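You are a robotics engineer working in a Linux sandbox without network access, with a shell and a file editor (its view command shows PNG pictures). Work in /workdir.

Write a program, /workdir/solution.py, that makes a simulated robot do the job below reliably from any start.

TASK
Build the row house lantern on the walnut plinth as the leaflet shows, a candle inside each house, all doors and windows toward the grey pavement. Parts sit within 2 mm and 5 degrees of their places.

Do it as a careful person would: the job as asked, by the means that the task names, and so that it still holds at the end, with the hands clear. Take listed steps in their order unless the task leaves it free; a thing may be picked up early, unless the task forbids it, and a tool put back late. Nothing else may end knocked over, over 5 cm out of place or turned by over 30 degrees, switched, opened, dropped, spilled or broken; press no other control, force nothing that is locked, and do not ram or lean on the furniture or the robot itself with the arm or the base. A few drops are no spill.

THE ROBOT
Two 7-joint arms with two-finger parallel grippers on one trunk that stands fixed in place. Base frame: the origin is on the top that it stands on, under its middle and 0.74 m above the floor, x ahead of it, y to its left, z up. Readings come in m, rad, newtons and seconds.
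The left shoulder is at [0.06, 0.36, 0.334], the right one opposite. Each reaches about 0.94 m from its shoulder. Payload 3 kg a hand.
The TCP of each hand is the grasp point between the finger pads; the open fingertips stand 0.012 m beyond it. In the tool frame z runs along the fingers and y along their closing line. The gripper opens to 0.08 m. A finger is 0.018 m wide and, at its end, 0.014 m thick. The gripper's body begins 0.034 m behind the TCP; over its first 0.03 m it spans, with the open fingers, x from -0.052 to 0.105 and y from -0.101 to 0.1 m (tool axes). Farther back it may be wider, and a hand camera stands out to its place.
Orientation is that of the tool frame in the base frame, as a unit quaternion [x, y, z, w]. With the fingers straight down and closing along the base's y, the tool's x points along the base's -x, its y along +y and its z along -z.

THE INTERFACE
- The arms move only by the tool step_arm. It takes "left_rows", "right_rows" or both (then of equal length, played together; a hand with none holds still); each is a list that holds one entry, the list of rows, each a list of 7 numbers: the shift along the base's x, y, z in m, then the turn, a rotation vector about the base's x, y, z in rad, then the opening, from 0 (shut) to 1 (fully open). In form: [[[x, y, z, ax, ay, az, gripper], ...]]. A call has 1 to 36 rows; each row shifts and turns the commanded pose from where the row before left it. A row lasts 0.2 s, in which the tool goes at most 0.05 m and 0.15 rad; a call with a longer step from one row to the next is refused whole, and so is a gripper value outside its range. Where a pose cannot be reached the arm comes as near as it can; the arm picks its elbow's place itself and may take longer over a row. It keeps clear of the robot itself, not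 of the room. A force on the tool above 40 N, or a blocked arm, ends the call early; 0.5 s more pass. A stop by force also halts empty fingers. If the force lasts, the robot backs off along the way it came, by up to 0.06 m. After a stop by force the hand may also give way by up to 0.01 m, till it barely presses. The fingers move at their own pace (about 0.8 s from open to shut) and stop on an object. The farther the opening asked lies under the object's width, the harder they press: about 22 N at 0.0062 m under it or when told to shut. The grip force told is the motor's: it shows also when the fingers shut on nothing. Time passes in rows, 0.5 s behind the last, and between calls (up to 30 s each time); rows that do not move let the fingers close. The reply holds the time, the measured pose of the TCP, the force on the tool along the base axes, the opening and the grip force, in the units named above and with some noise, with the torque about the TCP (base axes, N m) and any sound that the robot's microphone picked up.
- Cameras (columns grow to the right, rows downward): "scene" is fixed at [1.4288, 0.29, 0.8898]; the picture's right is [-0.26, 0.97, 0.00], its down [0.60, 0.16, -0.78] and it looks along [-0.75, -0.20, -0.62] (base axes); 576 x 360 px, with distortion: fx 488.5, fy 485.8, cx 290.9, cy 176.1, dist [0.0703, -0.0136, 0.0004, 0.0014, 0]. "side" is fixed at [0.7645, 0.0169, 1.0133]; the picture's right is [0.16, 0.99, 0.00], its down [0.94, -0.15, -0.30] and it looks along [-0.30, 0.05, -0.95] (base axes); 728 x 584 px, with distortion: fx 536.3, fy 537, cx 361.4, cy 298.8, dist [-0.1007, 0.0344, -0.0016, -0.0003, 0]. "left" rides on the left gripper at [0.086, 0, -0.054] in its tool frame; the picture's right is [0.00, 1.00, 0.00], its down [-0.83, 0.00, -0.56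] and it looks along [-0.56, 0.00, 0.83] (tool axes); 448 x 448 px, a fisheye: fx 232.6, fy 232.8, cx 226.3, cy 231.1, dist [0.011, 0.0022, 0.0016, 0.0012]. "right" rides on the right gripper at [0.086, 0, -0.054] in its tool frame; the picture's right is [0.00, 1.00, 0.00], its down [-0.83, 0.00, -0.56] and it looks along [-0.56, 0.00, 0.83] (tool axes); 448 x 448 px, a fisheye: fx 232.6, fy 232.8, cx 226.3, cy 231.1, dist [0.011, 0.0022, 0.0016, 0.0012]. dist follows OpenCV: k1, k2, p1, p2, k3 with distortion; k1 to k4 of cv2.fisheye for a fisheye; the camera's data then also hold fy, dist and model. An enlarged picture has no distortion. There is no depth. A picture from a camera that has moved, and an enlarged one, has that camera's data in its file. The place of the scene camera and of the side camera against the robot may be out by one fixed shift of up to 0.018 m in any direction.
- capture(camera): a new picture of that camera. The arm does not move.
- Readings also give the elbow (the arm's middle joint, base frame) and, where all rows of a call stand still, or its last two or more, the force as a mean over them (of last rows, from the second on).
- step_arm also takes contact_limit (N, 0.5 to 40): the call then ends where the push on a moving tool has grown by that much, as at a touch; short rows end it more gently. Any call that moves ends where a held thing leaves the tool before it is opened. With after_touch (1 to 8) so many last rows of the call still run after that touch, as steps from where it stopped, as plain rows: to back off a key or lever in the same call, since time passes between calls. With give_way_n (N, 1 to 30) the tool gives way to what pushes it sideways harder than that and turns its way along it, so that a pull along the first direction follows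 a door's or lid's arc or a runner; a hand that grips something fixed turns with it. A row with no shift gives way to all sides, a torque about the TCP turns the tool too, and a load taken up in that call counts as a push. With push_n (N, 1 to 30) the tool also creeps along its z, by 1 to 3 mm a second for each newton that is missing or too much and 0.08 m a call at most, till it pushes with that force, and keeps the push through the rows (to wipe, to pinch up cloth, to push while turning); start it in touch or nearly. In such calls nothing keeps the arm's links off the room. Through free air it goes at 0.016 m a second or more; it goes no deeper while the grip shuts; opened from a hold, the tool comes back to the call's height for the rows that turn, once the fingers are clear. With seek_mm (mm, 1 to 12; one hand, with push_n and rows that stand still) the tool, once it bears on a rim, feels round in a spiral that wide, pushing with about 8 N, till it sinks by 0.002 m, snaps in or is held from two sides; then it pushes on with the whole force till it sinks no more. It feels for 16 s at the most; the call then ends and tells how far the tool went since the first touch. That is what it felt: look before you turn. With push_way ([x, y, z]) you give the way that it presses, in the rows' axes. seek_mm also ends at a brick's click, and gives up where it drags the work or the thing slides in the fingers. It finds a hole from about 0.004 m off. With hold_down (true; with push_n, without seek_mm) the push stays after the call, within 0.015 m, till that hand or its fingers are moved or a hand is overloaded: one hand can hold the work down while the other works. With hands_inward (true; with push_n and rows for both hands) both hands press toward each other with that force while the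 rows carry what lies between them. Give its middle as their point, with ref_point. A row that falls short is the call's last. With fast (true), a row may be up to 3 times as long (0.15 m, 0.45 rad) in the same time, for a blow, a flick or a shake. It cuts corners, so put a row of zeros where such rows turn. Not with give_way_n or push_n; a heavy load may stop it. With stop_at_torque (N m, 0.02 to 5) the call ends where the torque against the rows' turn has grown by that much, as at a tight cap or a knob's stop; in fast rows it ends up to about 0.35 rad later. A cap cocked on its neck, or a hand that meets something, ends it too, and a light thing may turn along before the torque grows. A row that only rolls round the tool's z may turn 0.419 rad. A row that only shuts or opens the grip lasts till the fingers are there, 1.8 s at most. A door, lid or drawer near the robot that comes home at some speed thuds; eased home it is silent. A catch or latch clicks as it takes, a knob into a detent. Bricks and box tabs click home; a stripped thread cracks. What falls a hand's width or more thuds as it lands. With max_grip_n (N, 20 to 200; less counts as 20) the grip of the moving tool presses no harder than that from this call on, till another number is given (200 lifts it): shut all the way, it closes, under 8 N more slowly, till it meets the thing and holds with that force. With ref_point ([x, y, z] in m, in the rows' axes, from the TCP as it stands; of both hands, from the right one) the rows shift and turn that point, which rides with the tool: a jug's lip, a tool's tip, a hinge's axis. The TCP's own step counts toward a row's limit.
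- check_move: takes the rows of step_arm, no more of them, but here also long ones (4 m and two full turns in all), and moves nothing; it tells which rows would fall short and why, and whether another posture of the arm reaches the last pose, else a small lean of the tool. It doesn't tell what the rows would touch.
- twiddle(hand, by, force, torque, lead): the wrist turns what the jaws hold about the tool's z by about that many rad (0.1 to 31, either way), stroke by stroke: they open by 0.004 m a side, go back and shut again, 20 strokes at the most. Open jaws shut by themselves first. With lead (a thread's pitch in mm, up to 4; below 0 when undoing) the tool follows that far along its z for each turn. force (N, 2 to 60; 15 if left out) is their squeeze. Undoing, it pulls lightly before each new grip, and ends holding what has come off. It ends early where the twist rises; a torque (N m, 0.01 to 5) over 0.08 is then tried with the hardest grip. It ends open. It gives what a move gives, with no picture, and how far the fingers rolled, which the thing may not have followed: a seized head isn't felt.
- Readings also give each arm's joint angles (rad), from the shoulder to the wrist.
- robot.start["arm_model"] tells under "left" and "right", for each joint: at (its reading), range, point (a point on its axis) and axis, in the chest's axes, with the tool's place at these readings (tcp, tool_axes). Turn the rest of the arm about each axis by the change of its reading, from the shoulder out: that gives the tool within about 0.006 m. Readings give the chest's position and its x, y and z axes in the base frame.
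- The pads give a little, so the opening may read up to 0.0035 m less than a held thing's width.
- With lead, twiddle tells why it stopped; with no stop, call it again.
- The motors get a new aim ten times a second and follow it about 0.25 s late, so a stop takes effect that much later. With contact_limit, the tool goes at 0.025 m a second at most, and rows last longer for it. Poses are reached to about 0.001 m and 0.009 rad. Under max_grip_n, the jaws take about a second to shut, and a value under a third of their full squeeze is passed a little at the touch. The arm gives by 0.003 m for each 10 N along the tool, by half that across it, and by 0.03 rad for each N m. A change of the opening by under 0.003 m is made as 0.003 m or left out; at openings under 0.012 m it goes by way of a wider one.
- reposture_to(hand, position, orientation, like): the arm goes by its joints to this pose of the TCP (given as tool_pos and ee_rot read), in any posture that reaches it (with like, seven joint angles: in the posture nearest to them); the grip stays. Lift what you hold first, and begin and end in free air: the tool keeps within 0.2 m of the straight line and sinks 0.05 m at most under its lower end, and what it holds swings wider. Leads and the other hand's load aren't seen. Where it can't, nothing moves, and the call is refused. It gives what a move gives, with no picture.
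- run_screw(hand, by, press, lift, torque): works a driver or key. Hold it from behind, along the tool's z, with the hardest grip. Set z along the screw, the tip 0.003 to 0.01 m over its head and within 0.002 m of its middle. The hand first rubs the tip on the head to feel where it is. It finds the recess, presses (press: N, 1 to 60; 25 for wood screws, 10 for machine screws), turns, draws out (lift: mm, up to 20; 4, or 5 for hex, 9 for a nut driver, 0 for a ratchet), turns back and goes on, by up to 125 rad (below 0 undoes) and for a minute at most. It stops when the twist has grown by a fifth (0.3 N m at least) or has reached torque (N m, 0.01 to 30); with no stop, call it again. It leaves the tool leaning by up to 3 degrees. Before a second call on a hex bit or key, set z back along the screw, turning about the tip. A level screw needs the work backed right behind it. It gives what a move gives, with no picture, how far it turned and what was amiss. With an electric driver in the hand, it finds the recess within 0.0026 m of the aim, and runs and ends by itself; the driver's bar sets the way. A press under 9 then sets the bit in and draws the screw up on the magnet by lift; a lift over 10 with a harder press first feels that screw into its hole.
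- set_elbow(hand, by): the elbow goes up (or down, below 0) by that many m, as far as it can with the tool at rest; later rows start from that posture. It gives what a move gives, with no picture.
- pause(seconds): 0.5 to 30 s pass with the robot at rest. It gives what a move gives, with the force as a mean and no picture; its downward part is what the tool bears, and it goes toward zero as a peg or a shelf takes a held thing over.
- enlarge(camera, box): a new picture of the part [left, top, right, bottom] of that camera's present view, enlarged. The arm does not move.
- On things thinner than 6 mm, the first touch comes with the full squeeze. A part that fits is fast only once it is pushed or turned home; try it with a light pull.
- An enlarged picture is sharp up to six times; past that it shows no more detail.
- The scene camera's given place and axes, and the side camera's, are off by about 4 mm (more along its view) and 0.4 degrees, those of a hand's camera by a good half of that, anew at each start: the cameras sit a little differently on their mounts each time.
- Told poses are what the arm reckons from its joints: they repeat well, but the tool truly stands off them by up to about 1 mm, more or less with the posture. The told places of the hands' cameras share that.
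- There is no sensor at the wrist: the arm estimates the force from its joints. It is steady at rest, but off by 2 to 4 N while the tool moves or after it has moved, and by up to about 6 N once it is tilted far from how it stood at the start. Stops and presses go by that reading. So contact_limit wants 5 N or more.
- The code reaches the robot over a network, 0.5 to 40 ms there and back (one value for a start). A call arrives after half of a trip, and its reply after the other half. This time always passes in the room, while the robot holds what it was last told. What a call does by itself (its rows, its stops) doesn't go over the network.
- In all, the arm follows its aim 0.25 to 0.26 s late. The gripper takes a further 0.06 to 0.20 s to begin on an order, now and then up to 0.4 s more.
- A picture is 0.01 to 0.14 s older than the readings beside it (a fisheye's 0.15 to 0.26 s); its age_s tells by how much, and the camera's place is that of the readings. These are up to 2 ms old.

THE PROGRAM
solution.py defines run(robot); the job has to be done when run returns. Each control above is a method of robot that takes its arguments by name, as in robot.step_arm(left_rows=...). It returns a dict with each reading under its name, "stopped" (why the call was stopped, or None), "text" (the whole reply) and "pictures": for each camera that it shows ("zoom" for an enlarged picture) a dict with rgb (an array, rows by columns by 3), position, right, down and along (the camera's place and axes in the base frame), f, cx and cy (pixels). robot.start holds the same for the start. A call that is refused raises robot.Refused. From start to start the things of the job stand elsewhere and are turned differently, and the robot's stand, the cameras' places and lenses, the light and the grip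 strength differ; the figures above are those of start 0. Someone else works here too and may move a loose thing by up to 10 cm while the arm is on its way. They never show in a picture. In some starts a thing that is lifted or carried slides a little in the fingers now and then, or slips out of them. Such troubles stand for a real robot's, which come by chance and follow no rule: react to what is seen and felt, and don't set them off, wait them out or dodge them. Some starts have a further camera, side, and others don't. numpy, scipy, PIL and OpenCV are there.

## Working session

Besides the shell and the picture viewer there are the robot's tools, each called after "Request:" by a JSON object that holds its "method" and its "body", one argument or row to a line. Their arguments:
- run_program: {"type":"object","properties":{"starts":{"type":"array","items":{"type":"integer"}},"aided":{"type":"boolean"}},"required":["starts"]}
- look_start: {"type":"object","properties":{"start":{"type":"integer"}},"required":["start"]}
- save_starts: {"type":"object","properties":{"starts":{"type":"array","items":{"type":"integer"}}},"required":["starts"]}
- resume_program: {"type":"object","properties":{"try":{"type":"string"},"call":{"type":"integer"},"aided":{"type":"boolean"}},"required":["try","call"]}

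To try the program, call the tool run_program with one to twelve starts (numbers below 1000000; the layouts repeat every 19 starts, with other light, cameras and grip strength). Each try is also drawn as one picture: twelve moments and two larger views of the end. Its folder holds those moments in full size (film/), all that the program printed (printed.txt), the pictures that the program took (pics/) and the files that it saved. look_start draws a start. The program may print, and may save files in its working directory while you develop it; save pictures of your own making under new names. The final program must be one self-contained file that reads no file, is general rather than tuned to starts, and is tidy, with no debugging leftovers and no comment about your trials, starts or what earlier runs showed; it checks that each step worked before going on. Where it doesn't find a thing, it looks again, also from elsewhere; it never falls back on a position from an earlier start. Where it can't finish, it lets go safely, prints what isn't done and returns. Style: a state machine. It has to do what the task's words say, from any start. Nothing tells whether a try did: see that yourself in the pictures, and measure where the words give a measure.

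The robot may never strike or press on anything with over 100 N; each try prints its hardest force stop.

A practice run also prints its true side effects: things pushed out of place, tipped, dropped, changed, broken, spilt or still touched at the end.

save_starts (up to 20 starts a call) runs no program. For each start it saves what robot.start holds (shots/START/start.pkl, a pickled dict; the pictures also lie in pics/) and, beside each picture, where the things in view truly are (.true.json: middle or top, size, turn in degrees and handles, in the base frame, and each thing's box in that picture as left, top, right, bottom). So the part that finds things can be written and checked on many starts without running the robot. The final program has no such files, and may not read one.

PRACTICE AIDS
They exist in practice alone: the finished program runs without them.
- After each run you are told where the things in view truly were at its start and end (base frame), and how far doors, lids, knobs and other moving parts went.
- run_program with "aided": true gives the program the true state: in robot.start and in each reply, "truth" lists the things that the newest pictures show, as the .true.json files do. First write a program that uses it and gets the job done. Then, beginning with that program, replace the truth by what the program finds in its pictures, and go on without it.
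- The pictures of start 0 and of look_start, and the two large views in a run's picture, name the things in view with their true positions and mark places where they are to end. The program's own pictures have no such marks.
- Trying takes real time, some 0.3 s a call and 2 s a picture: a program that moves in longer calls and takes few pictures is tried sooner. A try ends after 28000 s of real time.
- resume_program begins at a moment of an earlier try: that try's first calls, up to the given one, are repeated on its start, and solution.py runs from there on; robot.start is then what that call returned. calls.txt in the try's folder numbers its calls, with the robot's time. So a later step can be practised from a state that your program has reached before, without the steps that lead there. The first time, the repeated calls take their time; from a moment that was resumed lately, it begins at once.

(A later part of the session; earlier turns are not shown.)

```bash
cd /workdir/dev; cat src/p8_job.py
```

```text
# ---------------------------------------------------------------- the job

PARKED = {'left': 45 * DEG, 'right': -110 * DEG}
# Each survey's stations: their distance and bearings from the left arm, the hand's twist and the view's slope.
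SURVEYS = ((0.48, (2, -24, -50, -76), 0, 22), (0.52, (12, -16, -44, -70), -60, 12), (0.5, (-6, -32, -58, -80), 50, 30))
TILES = [(right, down) for right in (-0.25, 0.25) for down in (-0.37, 0.14)]
# Views of the plinth that calibrate a camera: azimuth from the arm's bearing, slope, distance.
CALIBRATION = ((-5, 40, 0.3), (-50, 25, 0.45), (-95, 30, 0.2), (175, 30, 0.3), (85, 10, 0.22))
SIDES = np.array([0, 40, -40, 90, -90, 135, -135, 180])
SEARCH_ORDER = (GROUND['teal'], GROUND['yellow'], GROUND['red'], FLAT, GABLE, MANSARD, TREE, CANDLE, CHIMNEY)
MOST_SETBACKS, MOST_SURVEYS = 10, 24
# How far off a part is left: if more is to be built on it, if nothing is, if it has been built on, and at the most.
BEARING, TOPMOST, COVERED, TOLERANCE = 1.1 * MM, 1.5 * MM, 1.8 * MM, 2 * MM
RISE_LIMIT, TURN_LIMIT = 2.2 * MM, 3 * DEG
# How much of the joints' play is used to keep a house plumb.
LIP_PLAY, PEG_PLAY, TURN_PLAY = 0.6 * MM, 0.2 * MM, 0.8 * DEG


class State(Enum):
    SURVEY = auto()
    CALIBRATE = auto()
    TAKE_STOCK = auto()
    CHOOSE = auto()
    INSPECT = auto()
    PLAN = auto()
    APPROACH = auto()
    GRASP = auto()
    TRANSPORT = auto()
    SEAT = auto()
    RELEASE = auto()
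    VERIFY = auto()
    MEASURE = auto()
    PUT_BACK = auto()
    RECOVER = auto()
    FINISH = auto()
    DONE = auto()


@dataclass
class Errand:
    """A part and the poses that it may be put in.

    A final errand takes the part to its place; a retreat only frees the hand.
    """
    part: Thing
    goals: list
    final: bool = False
    retreat: bool = False


def mismatch(thing, frame):
    """By how much a thing's middle is beside and above where a pose would put it, and turned from that."""
    shift, rotation = thing.centre - thing.at(frame).centre, frame[:3, :3].T @ thing.frame[:3, :3]
    return length(shift[:2]), shift[2], lean(rotation) if thing.kind.spun else length(turn_between(np.eye(3), rotation))


class Builder:
    """The state machine.  Each state has a method of its name, which returns the next state."""

    def __init__(self, robot):
        self.robot = robot
        self.arms = [Arm(robot, 'left'), Arm(robot, 'right')]
        self.cameras = {arm: Camera(arm) for arm in self.arms}
        self.scene = Scene([MAST] + [arm.pedestal for arm in self.arms])
        self.steps, self.setbacks = leaflet_steps(), Counter()
        self.inspected, self.placed, self.verified, self.measured = set(), {}, set(), True
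        self.surveys, self.fruitless, self.wides, self.tiles = 0, 0, [], []
        self.plinth, self.seatings = Thing(PLINTH.shape, np.eye(4), PLINTH), 0
        self.arm = self.step = self.part = self.errand = self.stance = None

    def run(self):
        state = State.SURVEY
        while state is not State.DONE:
            try:
                state = getattr(self, state.name.lower())()
            except (Halted, self.robot.Refused) as trouble:
                state = self.setback(trouble, State.RECOVER)
                if self.setbacks[self.step] > 2 * MOST_SETBACKS:
                    state = State.FINISH

    # -- helpers

    @property
    def camera(self):
        return self.cameras[self.arm]

    def setback(self, reason, state):
        self.setbacks[self.step] += 1
        print(f'Setback with {self.step or "the survey"}: {reason}')
        return state

    def use(self, arm):
        """Parks the other arm, so that this one has the table to itself."""
        if arm is not self.arm:
            other, = set(self.arms) - {arm}
            other.stand(PARKED[other.name])
            if self.arm:
                arm.stand(0)
            self.arm = arm

    def solve(self, task, point, without=None):
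        """A planner's answer to a task; the arm takes another posture if only that gives one."""
        things, whim = self.scene.others(without), self.setbacks[self.step]
        answer = task(Planner(self.arm, things, None, whim))
        for posture in self.arm.postures(point):
            if not answer and task(Planner(self.arm, things, posture, whim)):
                self.arm.stand(*posture)
                answer = task(Planner(self.arm, things, None, whim))
        return answer

    def go_to(self, tools, ceiling=LOOSE, then=None):
        """Brings the hand to rest at the first of these poses that it can reach, and from there a given stance."""
        way = tools and self.solve(lambda planner: planner.visit(tools, ceiling, then), tools[0][:3, 3])
        if way:
            self.arm.drive(way.poses)
            self.arm.settle()
        return bool(way)

    def look_at(self, thing, azimuths, slopes=(35, 22), margin=25 * MM):
        """A close picture of a thing from the first of the azimuths that gives a free view, or None."""
        camera, covers = self.camera, self.scene.others(thing)
        top = carry(thing.frame, thing.shape.hull[::5])
        top = top[top[:, 2] > thing.centre[2]]

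        def is_free(tool):
            eye = (tool @ camera.mount)[:3, 3]
            return np.any([cover.hides(eye, top) for cover in covers], axis=0).mean() < 0.35

        tools = (camera.viewpoint(thing.centre, azimuth, slope * DEG, distance)
                 for azimuth in azimuths for distance in (0.24, 0.33, 0.44) for slope in slopes)
        if self.go_to(list(filter(is_free, tools))):
            return camera.picture_of(thing.centre, thing.shape.radius + margin)
        return None

    def refit(self, thing, picture, reach, firmness=CLOSE_UP):
        covers = self.scene.others(thing)
        return Fit.of(settle(thing, [picture], covers, reach, firmness), [picture], covers)

    def above(self, step):
        """The steps whose parts stand over that of a step, from below."""
        return [other for other in self.steps if other in self.placed and other.rests_on(step)]

    def build(self, without=None):
        """The plinth and the parts that show on it as one thing, and those parts."""
        parts = [self.plinth] + [part for step, part in self.placed.items()
                                 if part is not without and not (step.kind is CANDLE and self.above(step))]
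        lofts = [(carry(inverse(self.plinth.frame) @ part.frame, rings), paints)
                 for part in parts for rings, paints in part.shape.lofts]
        shape = Shape(lofts, 3 * MM)
        return Thing(shape, self.plinth.frame, Kind('build', shape, PLINTH.paint)), parts

    def move_build(self, frame):
        """Puts the plinth level at a pose, and with it all that is built on it."""
        change = levelled(frame) @ inverse(self.plinth.frame)
        for thing in self.placed.values():
            thing.frame = change @ thing.frame
        self.plinth.frame = levelled(frame)

    def follow_build(self, picture, without=None):
        """Measures the build in a picture; tells whether it is there."""
        whole, parts = self.build(without)
        covers = self.scene.others(*parts)
        fit = Fit.of(settle(whole, [picture], covers, 4 * MM, CLOSE_UP), [picture], covers)
        if fit.edges > LIKELY:
            self.move_build(fit.thing.frame)
        return fit.edges > LIKELY

    def gauge(self, pictures):
        """The plinth and each part that shows on it, with how it stands in pictures from several sides."""
        whole, parts = self.build()
        return dict(zip(parts, adjust(self.camera, whole, parts, pictures, self.scene.others(*parts))))

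    def is_amiss(self, step, found, limit):
        """Whether a step's part is found too far off its place."""
        shift, rise, angle = mismatch(found, self.plinth.frame @ step.place)
        return shift > limit or rise > RISE_LIMIT or angle > TURN_LIMIT

    def redo(self, step, found):
        """Takes a step up again whose part is found off its place."""
        shift, _, angle = mismatch(found, self.plinth.frame @ step.place)
        self.step, self.part = step, self.placed[step]
        self.part.frame = found.frame
        self.verified.discard(step)
        return self.setback(f'it is {shift / MM:.1f} mm and {angle / DEG:.1f} degrees off', State.PLAN)

    def forget(self, part):
        """Takes a part off the table's map and off the build."""
        self.scene.things.remove(part)
        self.placed = {step: thing for step, thing in self.placed.items() if thing is not part}
        self.verified &= set(self.placed)

    def lose(self, part, reason):
        self.forget(part)
        return self.setback(reason, State.SURVEY)

    def holds(self):
        return self.arm.load is not None and self.arm.gap > self.stance.grip.width / 2

    def stagings(self, part, lies, rise=0.0):
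        """Poses for putting a part down on free spots, lying in one of some ways."""
        return [shifted(self.scene.resting(part.kind, turn(angle * DEG * Z) @ lie, spot).frame, rise * Z)
                for spot in self.scene.free_spots(part, self.plinth.centre) for lie in lies for angle in range(0, 360, 45)]

    def clearings(self, thing, reach):
        """Errands that take away the loose parts within reach of a thing, the nearest first."""
        loose = [other for other in self.scene.things if other.kind.pads and other not in self.placed.values()]
        distances = {other: thing.distance(other.centre[None], reach)[0] for other in loose}
        for other in sorted(loose, key=distances.get):
            if distances[other] < reach and (other is not self.part or thing is self.part):
                yield Errand(other, self.stagings(other, [other.frame[:3, :3]]))

    def errands(self):
        """What may be done to get the step's part to its place, the most direct first."""
        part = self.part
        if self.above(self.step):
            top = self.placed[self.above(self.step)[-1]]
            yield Errand(top, self.stagings(top, [top.kind.stand]))
            return
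        if part.kind.spun or lean(part.frame) < TUMBLE:
            yield Errand(part, spins(part.kind, self.plinth.frame @ self.step.place), final=True)
        yield from self.clearings(self.plinth, 40 * MM)
        for angle, rise in releases(part):
            axes = (Y, -Y, X, -X)[:1 if angle == 0 else 2 if part.kind.spun else 4]
            yield Errand(part, self.stagings(part, [turn(angle * axis) for axis in axes], rise))
        yield from self.clearings(part, 80 * MM)

    # -- the states

    def survey(self):
        """Looks over the table from above and finds the plinth, the leaflet and the trays."""
        if self.surveys == MOST_SURVEYS:
            return State.FINISH
        self.use(self.arms[0])
        camera, scene = self.camera, self.scene
        radius, bearings, twist, slope = SURVEYS[self.surveys % len(SURVEYS)]
        self.surveys, self.wides, self.tiles = self.surveys + 1, [], []
        for bearing in bearings:
            target = self.arm.base + radius * level(bearing * DEG)
            if self.go_to([camera.viewpoint(target, (bearing + twist + more) * DEG, slope * DEG, 0.5)
                           for more in (0, -30, 30, -60, 60, 90, -90, 120)], UNSEEN):
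                self.wides.append(camera.enlarge((0, 0), 0.64))
                self.tiles += [camera.enlarge(direction, 0.293) for direction in TILES]
        if not self.wides:
            raise Halted('no station can be reached')
        if camera.gains is None:
            camera.balance(self.wides, square(0.3, 30) + WORK_MIDDLE)
        scene.recheck(scene.all(PLINTH), self.wides, SURE)
        if not scene.all(PLINTH):
            self.find_plinth()
        scene.recheck(scene.all(LEAFLET, TRAY), self.wides, FAINT)
        for kind, count in ((LEAFLET, 1), (TRAY, 2)):
            if len(scene.all(kind)) < count:
                scene.search(kind, self.wides, count - len(scene.all(kind)))
        if not (scene.all(PLINTH) and scene.all(LEAFLET)):
            return State.SURVEY
        return State.TAKE_STOCK if camera.calibrated else State.CALIBRATE

    def find_plinth(self):
        """Searches for the plinth; what is built on it goes with it."""
        kind, scene = self.build()[0].kind, Scene(self.scene.fixtures + self.scene.all(LEAFLET))
        scene.search(kind, self.wides, 1, FAINT)
        for found in scene.things:
            self.move_build(found.frame)
            self.scene.things.append(self.plinth)

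    def calibrate(self):
        """Looks at the plinth from all sides to learn how the camera sits on the hand."""
        camera, plinth, covers = self.camera, self.plinth, self.scene.others(self.plinth)
        bearing, pictures = self.arm.bearing(plinth.centre), []
        for azimuth, slope, distance in CALIBRATION:
            if self.go_to([camera.viewpoint(plinth.centre, bearing + (azimuth + more) * DEG, slope * DEG, distance + back)
                           for back in (0, 0.08, 0.16) for more in (0, 25, -25)]):
                pictures.append(camera.enlarge((0, -0.04), 0.474))
        if camera.gains is None and pictures:
            camera.balance(pictures, square(0.2, 30) + plinth.frame[:3, 3])
        hull = carry(plinth.frame, plinth.shape.hull[::20])
        far = [picture for picture in self.wides + self.tiles
               if picture.camera is camera and picture.shows(hull, covers).mean() > 0.6]
        found = self.gauge(pictures + far)[plinth]
        if len(pictures) < 3 or min(Fit.of(found, [picture], covers, 1 * MM).edges for picture in pictures) < LIKELY:
            camera.error = np.eye(4)
            return self.setback('the views of the plinth do not agree', State.SURVEY)
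        camera.calibrated = True
        self.move_build(found.frame)
        return State.TAKE_STOCK if self.arm is self.arms[0] else State.PLAN

    def take_stock(self):
        """Finds the loose parts in the survey's pictures; looks again from elsewhere if one is missing."""
        scene = self.scene
        for thing in scene.all(TRAY, LEAFLET):
            views = best_views(self.wides, thing.centre, thing.shape.radius, scene.others(thing), 3)
            thing.frame = settle(thing, views, scene.others(thing), 5 * MM).frame
        scene.recheck([thing for thing in scene.things if thing.kind.pads and thing not in self.placed.values()], self.tiles)
        for (bar, freely), kind in itertools.product(((SURE, False), (SURE, True), (LIKELY, False)), SEARCH_ORDER):
            missing = sum(step.kind in look_alikes(kind) for step in self.steps) - len(scene.all(*look_alikes(kind)))
            if missing > 0:
                scene.search(kind, self.tiles, missing, bar, freely)
        self.wides, self.tiles = [], []
        complete = len(scene.things) >= len(self.steps) + 4
        self.fruitless = 0 if complete else self.fruitless + 1
        if 0 < self.fruitless < len(SURVEYS):
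            return State.SURVEY
        return State.MEASURE if self.placed else State.CHOOSE

    def choose(self):
        """Picks the leaflet's next step and a part for it."""
        due = [step for step in self.steps if step not in self.verified]
        due = [step for step in due if step.panel == due[0].panel and self.setbacks[step] < MOST_SETBACKS]
        step = min(due, key=lambda step: self.setbacks[step] // 3, default=None)
        self.use(self.arms[0])
        if not self.measured and (step is None or step.panel > self.step.panel):
            return State.MEASURE
        if step is None:
            return State.FINISH
        self.step = step
        if step in self.placed:
            return State.VERIFY
        goal = carry(self.plinth.frame, step.place[:3, 3])
        parts = [thing for thing in self.scene.all(*look_alikes(step.kind)) if thing not in self.placed.values()]
        parts = [thing for thing in parts if thing.kind is step.kind] or [thing for thing in parts if thing not in self.inspected]
        if not parts:
            return self.setback('no such part is to be seen', State.SURVEY)
        parts.sort(key=lambda thing: length(thing.centre - goal))
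        self.part = parts[self.setbacks[step] // 2 % len(parts)]
        return State.INSPECT

    def inspect(self):
        """Makes sure from near by what the part is, how it lies and where its front is."""
        part = self.part
        for _ in range(3):
            front = self.arm.bearing(part.centre) if part.kind.spun else np.arctan2(*-part.frame[1::-1, 1])
            picture = self.look_at(part, front + np.array([0, 30, -30, 180, 150, 210, 55, -55, 90, -90]) * DEG)
            if picture is None:
                return State.PLAN
            covers = self.scene.others(part)
            fit = self.scene.examine(part.kind, part.centre, [picture], covers)
            if fit.edges < CERTAIN:
                second = self.look_at(part, hand_azimuth(self.arm.tool) + np.array([70, -70, 110, -110, 40, -40, 180]) * DEG)
                fit = self.scene.examine_freely(part.kind, part.centre, [picture] + [second] * bool(second), covers)
            if fit.edges < SURE or fit.paint < 0.25:
                return self.lose(part, 'the part has gone')
            shift, _, angle = mismatch(part, fit.thing.frame)
            part.shape, part.frame, part.kind = fit.thing.shape, fit.thing.frame, fit.thing.kind
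            if shift < 10 * MM and angle < 20 * DEG:
                break
        self.inspected.add(part)
        return State.PLAN if part.kind is self.step.kind else self.setback('it is another part', State.CHOOSE)

    def plan(self):
        """Finds an errand for the part, and an arm and a grip for that errand."""
        for self.errand in self.errands():
            part, goals = self.errand.part, self.errand.goals
            stances = self.solve(lambda planner: planner.transfer(part, goals), part.centre, part)
            if stances:
                self.stance = stances[0]
                return State.APPROACH
            other, = set(self.arms) - {self.arm}
            if any(Planner(other, self.scene.others(part), posture).transfer(part, goals)
                   for posture in other.postures(part.centre)) and self.setbacks[self.step] < MOST_SETBACKS:
                self.use(other)
                return self.setback('it takes the other arm', State.PLAN if self.camera.calibrated else State.CALIBRATE)
        if self.step not in self.placed:
            self.forget(self.part)
        return self.setback('there is no way to grip it', State.SURVEY)

    def approach(self):
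        """Stands off from the part, ready to grip, and measures it a last time."""
        part, tool = self.errand.part, self.stance.tool
        self.arm.order = self.stance.gap
        if not self.go_to([shifted(tool, away * MM * way) for away in (80, 110, 150) for way in (-tool[:3, 2], Z)],
                          then=self.stance):
            return self.setback('there is no room above the part', State.CHOOSE)
        picture = self.camera.picture_of(part.centre, part.shape.radius + 15 * MM)
        fit = self.refit(part, picture, 6 * MM, CLOSE_UP if lean(part.frame) < 1 * DEG else TUMBLED)
        if fit.edges < SURE:
            return self.lose(part, 'the part has gone')
        part.frame = fit.thing.frame
        return State.GRASP

    def grasp(self):
        """Feels down round the part, shuts the fingers and checks what they hold."""
        arm, part, pick = self.arm, self.errand.part, self.stance
        frame = min(spins(part.kind, part.frame), key=lambda frame: np.abs(frame - pick.frame).sum())
        if not pick.amend(Planner(arm, self.scene.others(part)), frame, 2.3 * MM):
            return self.setback('the grip no longer fits', State.CHOOSE)
        arm.drive(pick.way.lead)
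        if arm.feel_down(pick.tool, 3 * MM) > 2.5 * MM:
            arm.lift(60 * MM)
            return self.setback('the hand met something', State.CHOOSE)
        arm.grip(0)
        if not -6 * MM < arm.gap - pick.grip.width < 2.5 * MM:
            arm.grip(max(pick.gap, arm.gap + 6 * MM))
            arm.lift(60 * MM)
            return self.setback('the fingers do not hold it', State.CHOOSE)
        arm.load, part.frame, self.seatings = pick.grip.load, frame, 0
        self.forget(part)
        return State.TRANSPORT

    def transport(self):
        """Carries the part to just above where it goes."""
        errand, grip = self.errand, self.stance.grip
        delivery = self.solve(lambda planner: planner.delivery(grip, errand.goals), self.plinth.centre)
        if not delivery:
            return self.setback('there is no way to carry it', State.PUT_BACK)
        self.stance, way = delivery
        self.arm.drive(way.poses)
        self.arm.settle()
        return State.SEAT

    def seat(self):
        """Measures the held part and its support from one spot, then feels it down into place."""
        arm, camera, put, aim = self.arm, self.camera, self.stance, self.stance.frame
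        held = arm.load.at(arm.tool @ arm.load.frame)
        fit = settle_held(held, camera.picture_of(held.centre, held.shape.radius + 12 * MM))
        if not self.holds():
            raise Halted('the part has left the fingers')
        if fit.edges > LIKELY:
            arm.load = held.at(inverse(arm.tool) @ fit.thing.frame)
        elif self.errand.final:
            return self.setback('the part sits oddly in the fingers', State.PUT_BACK)
        put.grip = Grip(held.kind, inverse(arm.load.frame), put.grip.width)
        if self.errand.final:
            aim = self.aim(aim)
            if aim is None:
                return self.setback('its support is not where it was', State.PUT_BACK)
        self.seatings += 1
        again = State.TRANSPORT if self.seatings < 3 else State.PUT_BACK
        if not put.amend(Planner(arm, self.scene.others()), aim, 1.2 * MM):
            return self.setback('there is no way down', again)
        arm.drive(put.way.lead)
        if not self.errand.final:
            arm.feel_down(shifted(put.tool, -4 * MM * Z), 15 * MM)
        elif arm.feel_down(shifted(put.tool, 0.3 * MM * Z), 11 * MM) > 3 * MM:
            return self.setback('it does not go down', again)
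        return State.RELEASE

    def aim(self, planned):
        """Where to seat the part: on its support, and within the joint's play toward the plinth's grid; or None."""
        step, picture = self.step, self.camera.picture_of(planned[:3, 3], 70 * MM)
        if not self.follow_build(picture):
            return None
        support = self.placed[step.support] if step.support else self.plinth
        fit = self.refit(support, picture, 0)
        if fit.edges < LIKELY:
            return None
        joint = inverse(step.support.place) @ step.place if step.support else step.place
        drift = inverse(support.frame @ joint) @ self.plinth.frame @ step.place
        play = PEG_PLAY if step.kind.spun else LIP_PLAY
        place = fit.thing.frame @ joint @ pose(np.clip(drift[:3, 3], -play, play) * (1, 1, 0),
                                               turn(np.clip(heading(drift), -TURN_PLAY, TURN_PLAY) * Z))
        return pose(place[:3, 3], planned[:3, :3]) if step.kind.spun else levelled(place)

    def release(self):
        """Opens the fingers at the moment when the part is on its mark."""
        arm, part = self.arm, self.errand.part
        if self.errand.final:
            arm.trim(self.stance.tool)
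            self.placed[self.step], self.measured = part, False
        arm.grip(self.stance.gap)
        arm.load, part.frame = None, self.stance.frame
        self.scene.things.append(part)
        return State.VERIFY if self.errand.final else self.setback('a part is set aside', State.CHOOSE)

    def verify(self):
        """Makes sure from near by that the step's part sits in its place; in doubt it looks from other sides."""
        step, part, fits = self.step, self.placed[self.step], []
        for aside in (0, 100, 100):
            picture = self.look_at(part, hand_azimuth(self.arm.tool) + (aside + SIDES) * DEG)
            if picture is None:
                return self.setback('it cannot be seen', State.SURVEY)
            if not self.follow_build(self.camera.picture_of((part.centre + self.plinth.centre) / 2, 0.13), part):
                return self.setback('the plinth is not where it was', State.SURVEY)
            due, covers = self.plinth.frame @ step.place, self.scene.others(part)
            fit = Fit.of(settle(part.at(due), [picture], covers, 4 * MM), [picture], covers)
            if fit.edges < CERTAIN:
                crooked = Fit.of(settle_freely(settle(part, [picture], covers, 15 * MM), [picture], covers), [picture], covers)
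                fit = crooked if crooked.edges > fit.edges + 0.15 and crooked.seen > 0.8 * fit.seen else fit
            fits.append(fit)
            if fit.edges > SURE and not self.is_amiss(step, fit.thing, 1.5 * TOLERANCE):
                break
        else:
            fit = best(fits)
        if fit.edges < LIKELY:
            self.verified.discard(step.under)
            return self.lose(part, 'it is not in its place')
        if self.is_amiss(step, fit.thing, 1.5 * TOLERANCE):
            return self.redo(step, fit.thing)
        self.verified.add(step)
        return State.CHOOSE

    def measure(self):
        """Measures each part against the plinth, from all sides so that the camera's faults cancel."""
        camera, middle, pictures = self.camera, carry(self.plinth.frame, 50 * MM * Z), []
        for azimuth in heading(self.plinth.frame) + np.array([-45, -135, 135, 45]) * DEG:
            if self.go_to([camera.viewpoint(middle, azimuth + more * DEG, slope * DEG, distance)
                           for more in (0, 25, -25) for distance in (0.3, 0.36, 0.45) for slope in (50, 40, 28)]):
                pictures.append(camera.picture_of(middle, 0.145))
        error, found = camera.error, self.gauge(pictures)
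        doubtful = [part for part in found if Fit.of(found[part], pictures, self.scene.others(part), 1 * MM).edges < LIKELY]
        camera.error = error
        if self.plinth in doubtful:
            return self.setback('the plinth is not where it was', State.SURVEY)
        self.move_build(found[self.plinth].frame)
        shown = {step: found[self.placed[step]] for step in self.steps if self.placed.get(step) in found}
        for step, thing in shown.items():
            height = (self.plinth.frame @ step.place)[2, 3]
            self.placed[step].frame = levelled(shifted(thing.frame, (height - thing.frame[2, 3]) * Z))
            if self.placed[step] in doubtful and not self.above(step):
                self.verified.discard(step)
        for step, thing in shown.items():
            bears = any(other.support is step for other in self.steps)
            limit = (COVERED if self.above(step) else BEARING if bears else TOPMOST) + 0.15 * MM * self.setbacks[step]
            if self.setbacks[step] < MOST_SETBACKS and self.is_amiss(step, thing, min(limit, TOLERANCE)):
                return self.redo(step, thing)
        self.measured = True
        return State.CHOOSE

    def put_back(self):
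        """Takes the held part back to where it came from or to a free spot; failing that, lets go of it."""
        if self.errand.retreat:
            self.let_go()
            return State.SURVEY
        part = self.errand.part
        origin = [part.frame] if self.scene.floor(part.centre) < SLAB * MM and lean(part.frame) < 2 * DEG else []
        self.errand = Errand(part, origin + self.stagings(part, [part.kind.stand, part.frame[:3, :3]]), retreat=True)
        return State.TRANSPORT

    def let_go(self):
        """Lowers what is held over a free spot until it rests, and opens the fingers."""
        arm = self.arm
        self.go_to([pose(spot + 90 * MM * Z, hand_turn(hand_azimuth(arm.tool) + side * DEG))
                    for spot in self.scene.free_spots(arm.load, arm.tool[:3, 3]) for side in SIDES])
        arm.feel_down(shifted(arm.tool, -arm.tool[2, 3] * Z), 50 * MM)
        arm.grip(arm.gap + 10 * MM)
        arm.load = None

    def recover(self):
        """Gets the hand clear after a move went wrong."""
        arm = self.arm
        if arm is None:
            return State.SURVEY
        arm.settle()
        if self.holds():
            arm.lift(40 * MM)
            return State.PUT_BACK
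        if arm.load and self.errand.final:
            part = arm.load.at(self.plinth.frame @ self.step.place)
            if length((arm.tool @ arm.load.frame - part.frame)[:2, 3]) < 15 * MM:
                self.scene.things.append(part)
                self.placed[self.step], self.measured = part, False
                arm.load = None
                arm.lift(60 * MM)
                return State.VERIFY
        arm.load = None
        arm.stand(*arm.postures(arm.tool[:3, 3])[0])
        return State.SURVEY

    def finish(self):
        """Leaves the hands empty and clear, and tells how far the job got."""
        try:
            if self.arm:
                if self.holds():
                    self.let_go()
                self.arm.stand(0)
        except (Halted, self.robot.Refused) as trouble:
            print(f'The arm could not be parked: {trouble}')
        undone = [str(step) for step in self.steps if step not in self.verified]
        print('Not done: ' + ', '.join(undone) if undone else 'The lantern is built.')
        return State.DONE


def run(robot):
    Builder(robot).run()
```

```bash
cd /workdir/dev; cat src/p2_kit.py src/p3_world.py
```

```text
# ---------------------------------------------------------------- the kit (sizes in mm)

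WIDTH, DEPTH = 28, 26
GROUND_HEIGHT, UPPER_HEIGHT = 42, 36
SLAB, PITCH, ROW, DISC = 16, 58.5, 5, 0.4
TREE_PEGS = ((-108, -15, SLAB), (108, -15, SLAB))
FLAT_PEG, MANSARD_PEG = (12, 10, 14), (-8, 12, 27)
TRAY_FLOOR = 5


def facade(x, half, low, high, paint, out=0.3):
    corners = ((-half, low), (half, low), (half, high), (-half, high))
    return patch([(x + a, -DEPTH - out, z) for a, z in corners], paint)


def window(x, half, low, high):
    return [facade(x, half, low + 1, high - 0.5, '-', 0.2),
            facade(x, half + 1.7, low - 2, low + 0.3, 'white', 0.6),
            facade(x, half + 1.7, high, high + 3, 'white', 0.5)]


def peg(x, y, z):
    return lathed([(0, z), (4, z), (4, z + 7.8), (2.8, z + 9), (0, z + 9)], 'pale', x, y, 16)


def storey(paint, height, front):
    top = height + 5
    return Shape([boxy([(24, 22, 0), (WIDTH, DEPTH, 0), (WIDTH, DEPTH, height), (23.1, 21.1, height),
                  (23.1, 21.1, top - 1.3), (21.8, 19.8, top), (19.3, 17.3, top), (19.3, 17.3, height - 4),
                  (24, 22, height - 4), (24, 22, 0)],
                 f'{paint} {paint} {paint} pale pale pale - - -')] + front)


def ground_floor(paint):
    door = [facade(-13.3, 8, 0.5, 34, 'white'), facade(-13.3, 6, 1, 31, '-', 0.5)]
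    return storey(paint, GROUND_HEIGHT, door + window(10.6, 8.2, 14, 33))


def upper_floor(paint):
    return storey(paint, UPPER_HEIGHT, window(-12, 5.4, 9, 28) + window(12, 5.4, 9, 28))


def roof(profile, paint):
    return boxy([(0, 0, 8), (24, 22, 8), (24, 22, 0), (WIDTH, DEPTH, 0)] + profile,
                '- - ' + f'{paint} ' * (len(profile) + 1))


def gable_roof():
    return Shape([roof([(WIDTH, DEPTH, 9), (0.2, DEPTH, 35), (0, 0, 35)], 'navy'),
                  patch([(x, -DEPTH - 0.4, 16.4 + z) for x, z in circle(5, 16)], 'white')])


def flat_roof():
    return Shape([roof([(WIDTH, DEPTH, 14), (0, 0, 14)], 'white'), peg(*FLAT_PEG),
                  block((-WIDTH, WIDTH), (-DEPTH, -20), (14, 20), 'white')])


def mansard_roof():
    return Shape([roof([(WIDTH, DEPTH, 9), (19.2, DEPTH, 27), (0, 0, 27)], 'slate'), peg(*MANSARD_PEG),
                  facade(-9, 4.2, 10, 21, 'white', 1), facade(9, 4.2, 10, 21, 'white', 1)])


def candle():
    return Shape([lathed([(0, 0), (17.5, 0), (17.5, 16.6), (0, 16.6)], 'white'),
                  lathed([(0, 17), (1.5, 17), (4, 22), (0.8, 31.5), (0, 31.5)], 'yellow', sides=12)])


def chimney_pot():
    return Shape([lathed([(4.5, 0), (7, 0), (7, 18), (8, 18), (8, 22), (4.5, 22), (4.5, 0)],
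                         'clay clay clay clay clay -', sides=20)], 1.5 * MM)


def tree():
    return Shape([lathed([(0, 0), (12, 0), (12, 14), (4, 14), (4, 26), (6.5, 26), (13, 33), (13, 48), (3, 64), (0, 64)],
                         '- - - - green green green green green', sides=20)])


def wedge(x, i, j):
    """One of the four corners of the socket at x."""
    def ring(inset, z):
        a, b, leg = 23.1 - inset, 21.1 - inset, 18 - 3.4 * inset
        return [(x + i * u, ROW + j * v, z) for u, v in ((a, b), (a - leg, b), (a, b - leg))][::i * j]
    rings = [ring(0, SLAB), ring(0, SLAB + 3.8), ring(1.2, SLAB + 5)]
    return loft([[np.mean(rings[0], 0)] * 3, *rings, [np.mean(rings[-1], 0)] * 3], 'pale')


def plinth():
    rounding = [(1.4, 0), (0.3, 0.5), (0, 1.6), (0, SLAB - 1.6), (0.3, SLAB - 0.5), (1.4, SLAB)]
    lofts = [boxy([(0, 0, 0), *((125 - inset, 45 - inset, z) for inset, z in rounding), (0, 0, SLAB)], 'walnut'),
             block((-87.3, 87.3), (-42.2, -25.2), (SLAB, SLAB + 1.3), 'grey')]
    for x in (-PITCH, 0, PITCH):
        lofts.append(patch([(x + a, ROW + b, SLAB + DISC) for a, b in circle(17.5, 24)], 'yellow'))
        lofts += [wedge(x, i, j) for i in (-1, 1) for j in (-1, 1)]
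    return Shape(lofts + [peg(*where) for where in TREE_PEGS], 3 * MM)


def tray():
    """The outside of a tray, and its floor and rims as its bulk."""
    a, b, height = 126, 123, 12
    rims = [block((-a - 1, a + 1), side * np.array([b - 8, b + 1]), (0, height)) for side in (-1, 1)]
    rims += [block(side * np.array([a - 8, a + 1]), (-b - 1, b + 1), (0, height)) for side in (-1, 1)]
    return Shape([block((-a, a), (-b, b), (0, height - 1), 'wood')], 8 * MM,
                 rims + [block((-a, a), (-b, b), (0, TRAY_FLOOR))])


def leaflet():
    """The leaflet's face with its dark view from above, and the board with its stand as its bulk."""
    sheet, panel = (patch([(xs[i], y, zs[j]) for i, j in ((0, 0), (1, 0), (1, 1), (0, 1))], paint)
                    for xs, y, zs, paint in (((-211, 211), 0, (0, 305), 'white'), ((11, 191), -0.5, (13, 77), '-')))
    return Shape([sheet, panel], 10 * MM, [block((-213, 213), (-1, 40), (0, 308)), block((-213, 213), (0, 130), (0, 120))])


def holds(height, shifts=(), heights=(), across=None):
    """Where the pads may lie, the best first: closing axis (y is 1), shift along the face, height."""
    along = [(0, height)] + [(0, z) for z in heights] + [(s * x, height) for x in shifts for s in (-1, 1)]
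    crosswise = [] if across is None else [(0, x, z - height + across) for x, z in along]
    return [(1, x, z) for x, z in along] + crosswise


class Kind:
    """A sort of thing.

    paint is the colour that picks it out, pads says where it may be held, a spun one is round,
    and pitch is its turn about its x as it stands.
    """

    def __init__(self, name, shape, paint, pads=(), spun=False, width=2 * DEPTH, pitch=0):
        self.name, self.shape, self.paint, self.pads, self.spun = name, shape, paint, pads, spun
        self.widths, self.stand = (2 * WIDTH * MM, width * MM), turn(pitch * DEG * X)


COLOURS = ('red', 'teal', 'yellow')
GROUND = {paint: Kind(f'{paint} ground floor', ground_floor(paint), paint, holds(33, (11, 19), (37, 22, 10), 33))
          for paint in COLOURS}
UPPER = {paint: Kind(f'{paint} upper floor', upper_floor(paint), paint, holds(27, (11, 19), (31, 18, 10), 27))
         for paint in COLOURS}
GABLE = Kind('gable roof', gable_roof(), 'navy', holds(15, (9,), (18, 21), 12))
FLAT = Kind('flat roof', flat_roof(), 'white', holds(12.5, (11, 19), (15, 17.5, 7), 12.5))
MANSARD = Kind('mansard roof', mansard_roof(), 'slate', holds(17, (10,), (20, 23), 12))
CANDLE = Kind('candle', candle(), 'white', holds(17, (), (19.5, 8)), True, 35)
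CHIMNEY = Kind('chimney pot', chimney_pot(), 'clay', holds(17, (7, 10, 14), (21, 13, 6)), True, 16)
TREE = Kind('tree', tree(), 'green', holds(42, (4,), (47, 36)), True, 26)
PLINTH = Kind('plinth', plinth(), 'walnut')
TRAY = Kind('tray', tray(), 'wood')
LEAFLET = Kind('leaflet', leaflet(), 'white', pitch=-30)
# ---------------------------------------------------------------- things and the room that they take

@dataclass(eq=False)
class Thing:
    """A shape at a pose in the base frame."""
    shape: Shape
    frame: np.ndarray
    kind: Kind = None

    @property
    def centre(self):
        return carry(self.frame, self.shape.centre)

    def at(self, frame):
        return Thing(self.shape, frame, self.kind)

    def distance(self, points, reach):
        """How far points lie from the thing, or the reach where they lie farther."""
        local = carry(inverse(self.frame), points)
        result = np.zeros(len(points)) + reach
        near = (np.abs(local - self.shape.centre) - self.shape.half).max(1) < reach
        if near.any():
            result[near] = np.minimum(result[near], self.shape.distance(local[near]))
        return result

    def hides(self, eye, points):
        rays, towards = unit(points - eye), self.centre - eye
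        result = length(towards - (rays @ towards)[:, None] * rays) < self.shape.radius
        if result.any():
            back = inverse(self.frame)
            result[result] = self.shape.crossed(carry(back, eye), carry(back, points[result]))
        return result


def clearance(things, points, radii=0.0, reach=20 * MM):
    """The least room between balls and things, up to a reach."""
    radii = np.zeros(len(points)) + radii
    low, high = (points - radii[:, None]).min(0), (points + radii[:, None]).max(0)
    for thing in things:
        span = np.abs(thing.frame[:3, :3]) @ thing.shape.half + reach
        if (thing.centre + span > low).all() and (thing.centre - span < high).all():
            reach = min(reach, (thing.distance(points, radii + reach) - radii).min())
    return reach


def fixture(lofts, x=0.0, y=0.0):
    return Thing(Shape(lofts, 1.0), pose((x, y, 0)))


def column(profile, x=0.0):
    return lathed([(0, profile[0][1]), *profile, (0, profile[-1][1])], '-', x)


TABLE = fixture([block((-1500, 1500), (-1500, 1500), (-200, 0))])
MAST = fixture([column([(52, 0), (52, 64), (32, 64), (32, 113), (18, 113), (18, 900)]),
                block((-74, 77), (-30, 30), (92, 114)), column([(41, 92), (41, 130)], -74)])
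PEDESTAL = column([(105, 0), (105, 140), (76, 140), (76, 260), (90, 260), (90, 760)])

FINGER = Shape([loft([[(x * a, y, z) for x, y in ((1, 0), (1, thick), (-1, thick), (-1, 0))] for a, thick, z in (
    (0, 0, -34), (10.5, 26, -34), (10.5, 26, -24), (9, 14, 1), (9, 14, 12), (0, 0, 12))], '-')], 2.5 * MM)
PALM = Shape([boxy([(0, 0, -125), (32, 102, -125), (32, 102, -85), (20, 102, -45), (18, 100, -34), (0, 0, -34)], '-'),
              block((-52, -28), (-16, 16), (-80, -43)), block((-30, 30), (-88, 88), (-160, -125))], 6 * MM)
CAMERA_BODY = Shape([block((78, 112), (-16, 16), (-80, -46)), block((30, 90), (-10, 10), (-100, -70))], 5 * MM)
HAND_CORNERS = np.concatenate([PALM.vertices, CAMERA_BODY.vertices])
PAD_CENTRE, WIDE_OPEN = 3.25 * MM, 80 * MM


def finger_frames(gap):
    return [pose(side * gap / 2 * Y, turn(Z * np.pi * (side < 0))) for side in (1, -1)]


def hand_points(gap):
    """Points on the hand's surface in the tool frame; those of the fingers come first."""
    return np.concatenate([carry(frame, FINGER.hull) for frame in finger_frames(gap)] + [PALM.hull, CAMERA_BODY.hull])


def hand_turn(azimuth, tilt=0.0):
    """Fingers down and camera toward an azimuth; a tilt about the closing line raises the camera."""
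    return turn(azimuth * Z) @ np.diag([1.0, -1, -1]) @ turn(tilt * Y)


def hand_azimuth(frame):
    return np.arctan2(frame[0, 1], -frame[1, 1])
```

```bash
cd /workdir/dev; cat src/p4_arm.py; cat t_chain.py x_fault.py
```

```text
# ---------------------------------------------------------------- the arms

ROW_SHIFT, ROW_TURN, ROWS_PER_CALL = 45 * MM, 0.14, 36
JOINT_MARGIN, ELBOW_BEND, WRIST_OFFSET, WRIST_HEIGHT = 0.1, 0.62, 0.088, 0.21
TOUCH, EASY_BEARING = 7, 60 * DEG
CRUISE_ROOM, LINK_ROOM, LEAST_ROOM = 15 * MM, 8 * MM, 0.8 * MM
LOOSE, UNSEEN, SAFE_HEIGHT = 0.07, 0.29, 0.42
CLIMBS = np.array([0, 0.03, 0.06, 0.1, 0.16, 0.24, 0.32])
WRIST = ((0.1, 0.058), (0.13, 0.06), (0.17, 0.052), (0.205, 0.055), (0.24, 0.055))
FOREARM = ((0, -0.01, 0.06), (0, 0.075, 0.058), (0.07, 0.085, 0.045), (0.14, 0.065, 0.048),
           (0.21, 0.02, 0.07), (0.3, 0, 0.075))


class Halted(Exception):
    """A move did not get where it was sent."""


@dataclass
class Way:
    """The tool's poses up to a place above the end, those of the descent, and the arm's last posture."""
    lead: list
    descent: list
    posture: np.ndarray

    @property
    def poses(self):
        return self.lead + self.descent


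def eased(steps):
    """Shares of a way that begin and end slowly, none of them longer than one of so many steps."""
    count = int(np.ceil(steps)) + 2
    speeds = np.minimum(1, (np.minimum(np.arange(count), np.arange(count)[::-1]) + 0.7) / 2)
    return np.cumsum(speeds) / speeds.sum()


def glide(start, end, swing=None, about=None, shift=ROW_SHIFT):
    """The tool's poses, row by row, from start to end.

    swing is its turn about the vertical; with about, it keeps to an arc round that point.
    """
    if swing is None:
        swing = wrapped(hand_azimuth(end) - hand_azimuth(start))
    rest = Rotation.from_matrix((turn(swing * Z) @ start[:3, :3]).T @ end[:3, :3]).as_rotvec()
    first, last = start[:3, 3], end[:3, 3]
    span = length(last - first)
    if about is not None:
        near, far = (complex(*(point - about)[:2]) for point in (first, last))
        spiral = np.log(far / near)
        span = np.hypot(abs(spiral) * max(abs(near), abs(far)), last[2] - first[2])
    poses, steps = [], max(span / shift, (abs(swing) + length(rest)) / ROW_TURN)
    for share in eased(steps) if steps > 1e-3 else []:
        position = first + share * (last - first)
        if about is not None:
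            point = near * np.exp(share * spiral)
            position[:2] = about[0] + point.real, about[1] + point.imag
        poses.append(pose(position, turn(share * swing * Z) @ start[:3, :3] @ turn(share * rest)))
    return poses


def bulk_points(gap, load):
    """Some points on the hand and on what it holds, in the tool frame."""
    hand = hand_points(gap)[::3]
    return hand if load is None else np.concatenate([hand, carry(load.frame, load.shape.hull[::4])])


def sweeps_clear(things, poses, points, room):
    """Whether points on the tool keep some room from things in each of the poses."""
    return not poses or clearance(things, np.concatenate([carry(frame, points) for frame in poses]), reach=room) >= room


class Arm:
    """One arm: its readings, a model of its joints and links, and its moves."""

    def __init__(self, robot, name):
        self.robot, self.name = robot, name
        model = robot.start['arm_model'][name]
        chest = pose(robot.start['chest position'], np.array(robot.start['chest axes']).T)
        self.zero, self.limits = np.array(model['at']), np.array(model['range'])
        self.limits[3, 0] = ELBOW_BEND - JOINT_MARGIN
        self.pivots = carry(chest, np.array(model['point']))
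        self.axes = unit(np.array(model['axis'])) @ chest[:3, :3].T
        self.home = chest @ pose(model['tcp'], np.array(model['tool_axes']).T)
        self.twists = np.zeros((7, 4, 4))
        self.twists[:, :3, :3] = np.cross(np.eye(3), self.axes[:, None])
        self.twists[:, :3, 3] = np.cross(self.pivots, self.axes)
        self.base = self.pivots[0] * (1, 1, 0)
        self.pedestal = fixture([PEDESTAL], *self.base[:2])
        self.span = length(self.chain(np.eye(7)[3] * ELBOW_BEND)[1][5] - self.pivots[1])
        self.read(robot.start)
        self.order = min(self.gap, WIDE_OPEN)
        self.load = None

    def read(self, reply):
        rotation = Rotation.from_quat(reply[self.name + '_ee_rot']).as_matrix()
        self.tool = pose(reply[self.name + '_tool_pos'], rotation)
        self.joints = np.array(reply[self.name + '_joint angles'])
        self.gap = reply[self.name + '_finger_gap']
        self.force = np.array(reply[self.name + '_contact_force'])
        return reply['stopped'] if 'stopped' in reply else None

    # -- the model

    def chain(self, joints):
        """The tool's pose and the joints' pivots and axes in a posture."""
        angles = (joints - self.zero)[:, None, None]
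        frames = np.eye(4) + np.sin(angles) * self.twists + (1 - np.cos(angles)) * self.twists @ self.twists
        for i in range(1, 7):
            frames[i] = frames[i - 1] @ frames[i]
        pivots = (frames[:, :3, :3] @ self.pivots[..., None])[..., 0] + frames[:, :3, 3]
        return frames[6] @ self.home, pivots, (frames[:, :3, :3] @ self.axes[..., None])[..., 0]

    def follow(self, joints, poses):
        """The postures that the arm takes along poses, or None where it would near a limit.

        The margin to the limits grows along the way, as the forecast gets less sure.
        """
        first, postures = joints, []
        for target in poses:
            margin = min(JOINT_MARGIN, 0.015 + 0.003 * len(postures))
            low = np.minimum(self.limits[:, 0] + margin, first - 0.02)
            high = np.maximum(self.limits[:, 1] - margin, first + 0.02)
            before = joints
            for share in (0.5, 1, 1):
                tool, pivots, axes = self.chain(joints)
                error = np.append(target[:3, 3] - tool[:3, 3], cv2.Rodrigues(target[:3, :3] @ tool[:3, :3].T)[0])
                effect = np.hstack([np.cross(axes, tool[:3, 3] - pivots), axes])
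                joints = joints + effect @ np.linalg.solve(effect.T @ effect + 1e-7 * np.eye(6), share * error)
            if (joints < low).any() or (joints > high).any() or np.abs(joints - before).max() > 0.45:
                return None
            postures.append(joints)
        return postures

    def links(self, joints):
        """Balls that enclose the links from the shoulder's housing to the flange: centres and radii."""
        tool, pivots, axes = self.chain(joints)
        shoulder, elbow, wrist, back, side = *pivots[[1, 3, 5]], -tool[:3, 2], np.sign(self.base[1])
        inward, upward = -side * axes[5], np.sign(axes[4] @ (elbow - wrist)) * axes[4]
        balls = [(shoulder + 0.095 * side * axes[1] - 0.035 * Z, 0.04), (shoulder + 0.45 * (pivots[2] - shoulder), 0.055),
                 (elbow, 0.11)]
        balls += [(tool[:3, 3] + along * back, radius) for along, radius in WRIST]
        balls += [(wrist + along * upward + aside * inward, radius) for along, aside, radius in FOREARM]
        return tuple(np.array(column) for column in zip(*balls))

    def links_clear(self, postures, things, room):
        if not postures:
            return True
        centres, radii = (np.concatenate(column) for column in zip(*map(self.links, postures)))
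        return clearance([thing for thing in things if thing is not self.pedestal], centres, radii) >= room

    def route(self, joints, start, end, things, gap, load=None, ceiling=LOOSE, leeway=0.0):
        """A free way up, across above a ceiling and down, or None.  With leeway it may pass closer to things."""
        hand, laden = bulk_points(gap, None), bulk_points(gap, load)
        hand_room, link_room = LEAST_ROOM - leeway, LINK_ROOM - 2 * leeway
        swing = wrapped(hand_azimuth(end) - hand_azimuth(start))
        base = ceiling + CRUISE_ROOM - min(carry(frame, laden)[:, 2].min() - frame[2, 3] for frame in (start, end))
        heights = np.unique(np.maximum(base + CLIMBS, min(start[2, 3], end[2, 3])))
        for swing in (swing, swing - 2 * np.pi * np.sign(swing)):
            for height in heights:
                first, last = (shifted(frame, max(0, height - frame[2, 3]) * Z) for frame in (start, end))
                up, across, down = glide(start, first), glide(first, last, swing, self.base), glide(last, end)
                if not sweeps_clear(things, across, laden, CRUISE_ROOM):
                    continue
                postures = self.follow(joints, up + across + down)
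                if postures is None or not self.links_clear(postures[-1:], things, link_room):
                    break
                if not sweeps_clear(things, down, hand, hand_room):
                    return None
                if self.links_clear(postures[:len(up)], things, 0) and self.links_clear(postures[len(up):], things, link_room):
                    return Way(up + across, down, postures[-1] if postures else joints)
        return None

    def reaches(self, tool):
        """Whether the wrist can come near enough to a pose of the tool."""
        x, y, z = carry(inverse(tool), self.pivots[1])
        return np.hypot(np.hypot(x, y) - WRIST_OFFSET, z + WRIST_HEIGHT) < self.span

    def bearing(self, point):
        return np.arctan2(*(point[:2] - self.base[:2])[::-1])

    def postures(self, point):
        """The azimuths and elbow swings from which a point may be worked at, the plainest first."""
        azimuth = np.clip(self.bearing(point), -EASY_BEARING, EASY_BEARING)
        return [(azimuth, swing * DEG * np.sign(self.base[1])) for swing in (0, 50, 90, -50)]

    def easy_posture(self, azimuth, swing=0.0):
        """A high posture that points toward an azimuth and has the elbow swung to one side."""
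        hand, joints = np.sign(self.axes[0, 2]), np.array([0, 0.27, 0, 1.55, 0, np.pi - 1.82, 0])
        upright = self.chain(joints)[0]
        for _ in range(round(abs(swing) / 0.1)):
            joints = self.follow(joints + 0.1 * np.sign(swing) * hand * np.array([1, 0, -1, 0, 0, 0, 0]), [upright])[0]
        return joints + azimuth * hand * np.eye(7)[0]

    # -- the moves

    def rows(self, poses):
        return [[*(after[:3, 3] - before[:3, 3]), *turn_between(before[:3, :3], after[:3, :3]), self.order / WIDE_OPEN]
                for before, after in zip([self.tool] + poses, poses)]

    def play(self, rows, **guards):
        """Plays rows; returns why they were stopped, or None."""
        for chunk in np.array_split(rows, -(-len(rows) // ROWS_PER_CALL)) if rows else ():
            stopped = self.read(self.robot.step_arm(**{self.name + '_rows': [chunk.tolist()]}, **guards))
            if stopped:
                return stopped
        return None

    def drive(self, poses):
        """Moves along poses, all the way."""
        stopped = self.play(self.rows(poses))
        if stopped or poses and length(self.tool[:3, 3] - poses[-1][:3, 3]) > 8 * MM:
            raise Halted(stopped or 'the arm fell short')

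    def feel_down(self, end, last_bit):
        """Feels its way down to a pose, slowly over the last bit; returns how far above it the tool stops."""
        for height, shift in ((last_bit, 10 * MM), (0, 2 * MM)):
            if self.play(self.rows(glide(self.tool, shifted(end, height * Z), shift=shift)), contact_limit=TOUCH):
                break
        return self.tool[2, 3] - end[2, 3]

    def trim(self, end):
        """Nudges the tool sideways until it stands exactly over a pose."""
        for near_enough in np.linspace(0.25, 0.5, 14) * MM:
            error = (end - self.tool)[:3, 3] * (1, 1, 0)
            if length(error) < near_enough or self.play(self.rows([shifted(self.tool, 0.6 * error)])):
                break

    def can_drive(self, poses):
        rows = self.rows(poses[::-1 - len(poses) // ROWS_PER_CALL][::-1])
        return not rows or 'would fall short' not in self.robot.check_move(**{self.name + '_rows': [rows]})['text']

    def grip(self, gap):
        self.order = min(gap, WIDE_OPEN)
        self.play([[0] * 6 + [self.order / WIDE_OPEN]])

    def settle(self):
        self.read(self.robot.pause(seconds=0.5))

    def lift(self, rise):
        self.play(self.rows(glide(self.tool, shifted(self.tool, rise * Z))))

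    def stand(self, azimuth, swing=0.0):
        """Rises clear of everything, swings away from the mast and goes into an easy posture."""
        outward, bearing = np.sign(self.base[1]), self.bearing(self.tool[:3, 3])
        first = outward * max(outward * bearing, -EASY_BEARING)
        if self.tool[2, 3] < SAFE_HEIGHT - 0.05 or first != bearing:
            self.lift(max(0, UNSEEN - self.tool[2, 3]))
            high = self.base + np.clip(length((self.tool[:3, 3] - self.base)[:2]), 0.45, 0.6) * level(first) + SAFE_HEIGHT * Z
            ways = [glide(self.tool, pose(high, turn(twist * Z) @ self.tool[:3, :3])) for twist in (0, 0.5, -0.5)]
            self.play(self.rows(next((way for way in ways if self.follow(self.joints, way)), ways[0])))
        for step in np.linspace(first, azimuth, 2 + int(abs(azimuth - first) / (75 * DEG)))[1:]:
            joints = self.easy_posture(step, swing)
            tool = self.chain(joints)[0]
            stopped = self.read(self.robot.reposture_to(
                hand=self.name, position=tool[:3, 3].tolist(), like=joints.tolist(),
                orientation=Rotation.from_matrix(tool[:3, :3]).as_quat().tolist()))
            if stopped:
                raise Halted(stopped)
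"""errand chains for tumbled parts, planner only"""
from rp import *
import os
RESTS={'floor':[(Y,90),(X,90),(X,180)],'gable':[(Y,137),(X,90)],'flat':[(X,175),(Y,90)],'mansard':[(X,167),(Y,116),(X,-90)],'candle':[(Y,90),(Y,139)],'chimney':[(Y,87),(Y,180)],'tree':[(Y,88)]}
rng=np.random.default_rng(int(sys.argv[1]))
for name in sys.argv[2:]:
    r=Run(name); done=set()
    for sn in r.snaps:
        if sn['state']!='plan' or sn['step'] in done or sn['step'] in (1,2,4,5,7,8): continue
        done.add(sn['step']); snaps=r.snaps; r.snaps=[sn|{'n':0}]; b=r.at(sn['n']); r.snaps=snaps
        kind=b.step.kind; key=[k for k in RESTS if k in kind.name][0]; axis,angle=RESTS[key][rng.integers(len(RESTS[key]))]
        part=b.part=[t for t in b.scene.all(kind) if t not in b.placed.values()][0]; c0=part.centre
        for _ in range(200):
            part.frame=b.scene.resting(kind,turn(rng.uniform(0,6.3)*Z)@turn(axis*angle*DEG),c0+rng.normal(0,.02,3)).frame
            if clearance(b.scene.others(part),carry(part.frame,part.shape.hull)+.6*MM*Z)>0: break
        else: print('no room'); continue
        if os.environ.get('ONLY','') not in kind.name: continue
        out=[]; t0=time.process_time(); c0=part.centre
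        for it in range(6):
            ans=None
            for k,e in enumerate(b.errands()):
                for arm in b.arms:
                    for po in arm.postures(e.part.centre):
                        ans=ans or Planner(arm,b.scene.others(e.part),po,it).transfer(e.part,e.goals)
                    if ans: break
                if ans: break
            if not ans: out.append('NONE'); break
            f=ans[1].frame; out.append('%s%s%d'%(arm.name[0],'' if e.part is part else '*',lean(f)/DEG+.5) if not e.final else arm.name[0]+'F')
            if e.final: break
            k=e.part.kind; R=f[:3,:3]; H=lambda R:-((k.shape.vertices-k.shape.centre)@R[2]).min()
            if e.part is part:
                rise=carry(f,k.shape.vertices)[:,2].min()-b.scene.floor(e.part.at(f).centre)
                out[-1]+='^'*int(rise>.01); ax=unit(np.cross(Z,R[:,2])+1e-9)
                while True:
                    c=min([R,turn(ax*DEG)@R,turn(-ax*DEG)@R],key=H)
                    if c is R: break
                    R=c
            e.part.frame=b.scene.resting(k,R,e.part.at(f).centre).frame
        if 'NONE' in out: pickle.dump((name,sn['n'],[(t.kind.name,t.frame) for t in b.scene.things],b.scene.things.index(part)),open('/tmp/none_%s_%d.pkl'%(name[-2:],sn['step']),'wb'))
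        print(name[-2:],kind.name[:12],'XY'[int(axis[1])],angle,c0[:2].round(2),' '.join(out),'%.0fs'%(time.process_time()-t0),flush=True)
_FAULT={}
_transport=Builder.transport
def _faulty(b):
    if not _FAULT:
        rng=np.random.default_rng(int(abs(b.robot.start['left_tool_pos'][0]*b.robot.start['right_tool_pos'][1])*1e8))
        _FAULT.update(rng=rng,drops=set(rng.choice(17,4,replace=False).tolist()))
    rng,i,arm=_FAULT['rng'],b.steps.index(b.step),b.arm
    if i in _FAULT['drops'] and b.errand.final:
        def drive(poses):
            _FAULT['drops'].discard(i); k=max(3,int(len(poses)*rng.uniform(.2,.7))); Arm.drive(arm,poses[:k]); tilt=0
            if rng.random()<.75:
                way=glide(arm.tool,shifted(arm.tool,.03*Z)); way+=glide(way[-1],way[-1]@pose(rotation=turn(55*DEG*Y)))
                if arm.follow(arm.joints,way) and sweeps_clear(b.scene.others(),way,bulk_points(arm.gap,arm.load),10*MM): Arm.drive(arm,way); tilt=55
            arm.grip(.08); arm.grip(0)
            raise Halted('INJECTED drop tilt %d at %s'%(tilt,arm.tool[:3,3].round(2)))
        arm.drive=drive
    try: return _transport(b)
    finally: arm.__dict__.pop('drive',None)
Builder.transport=_faulty
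```

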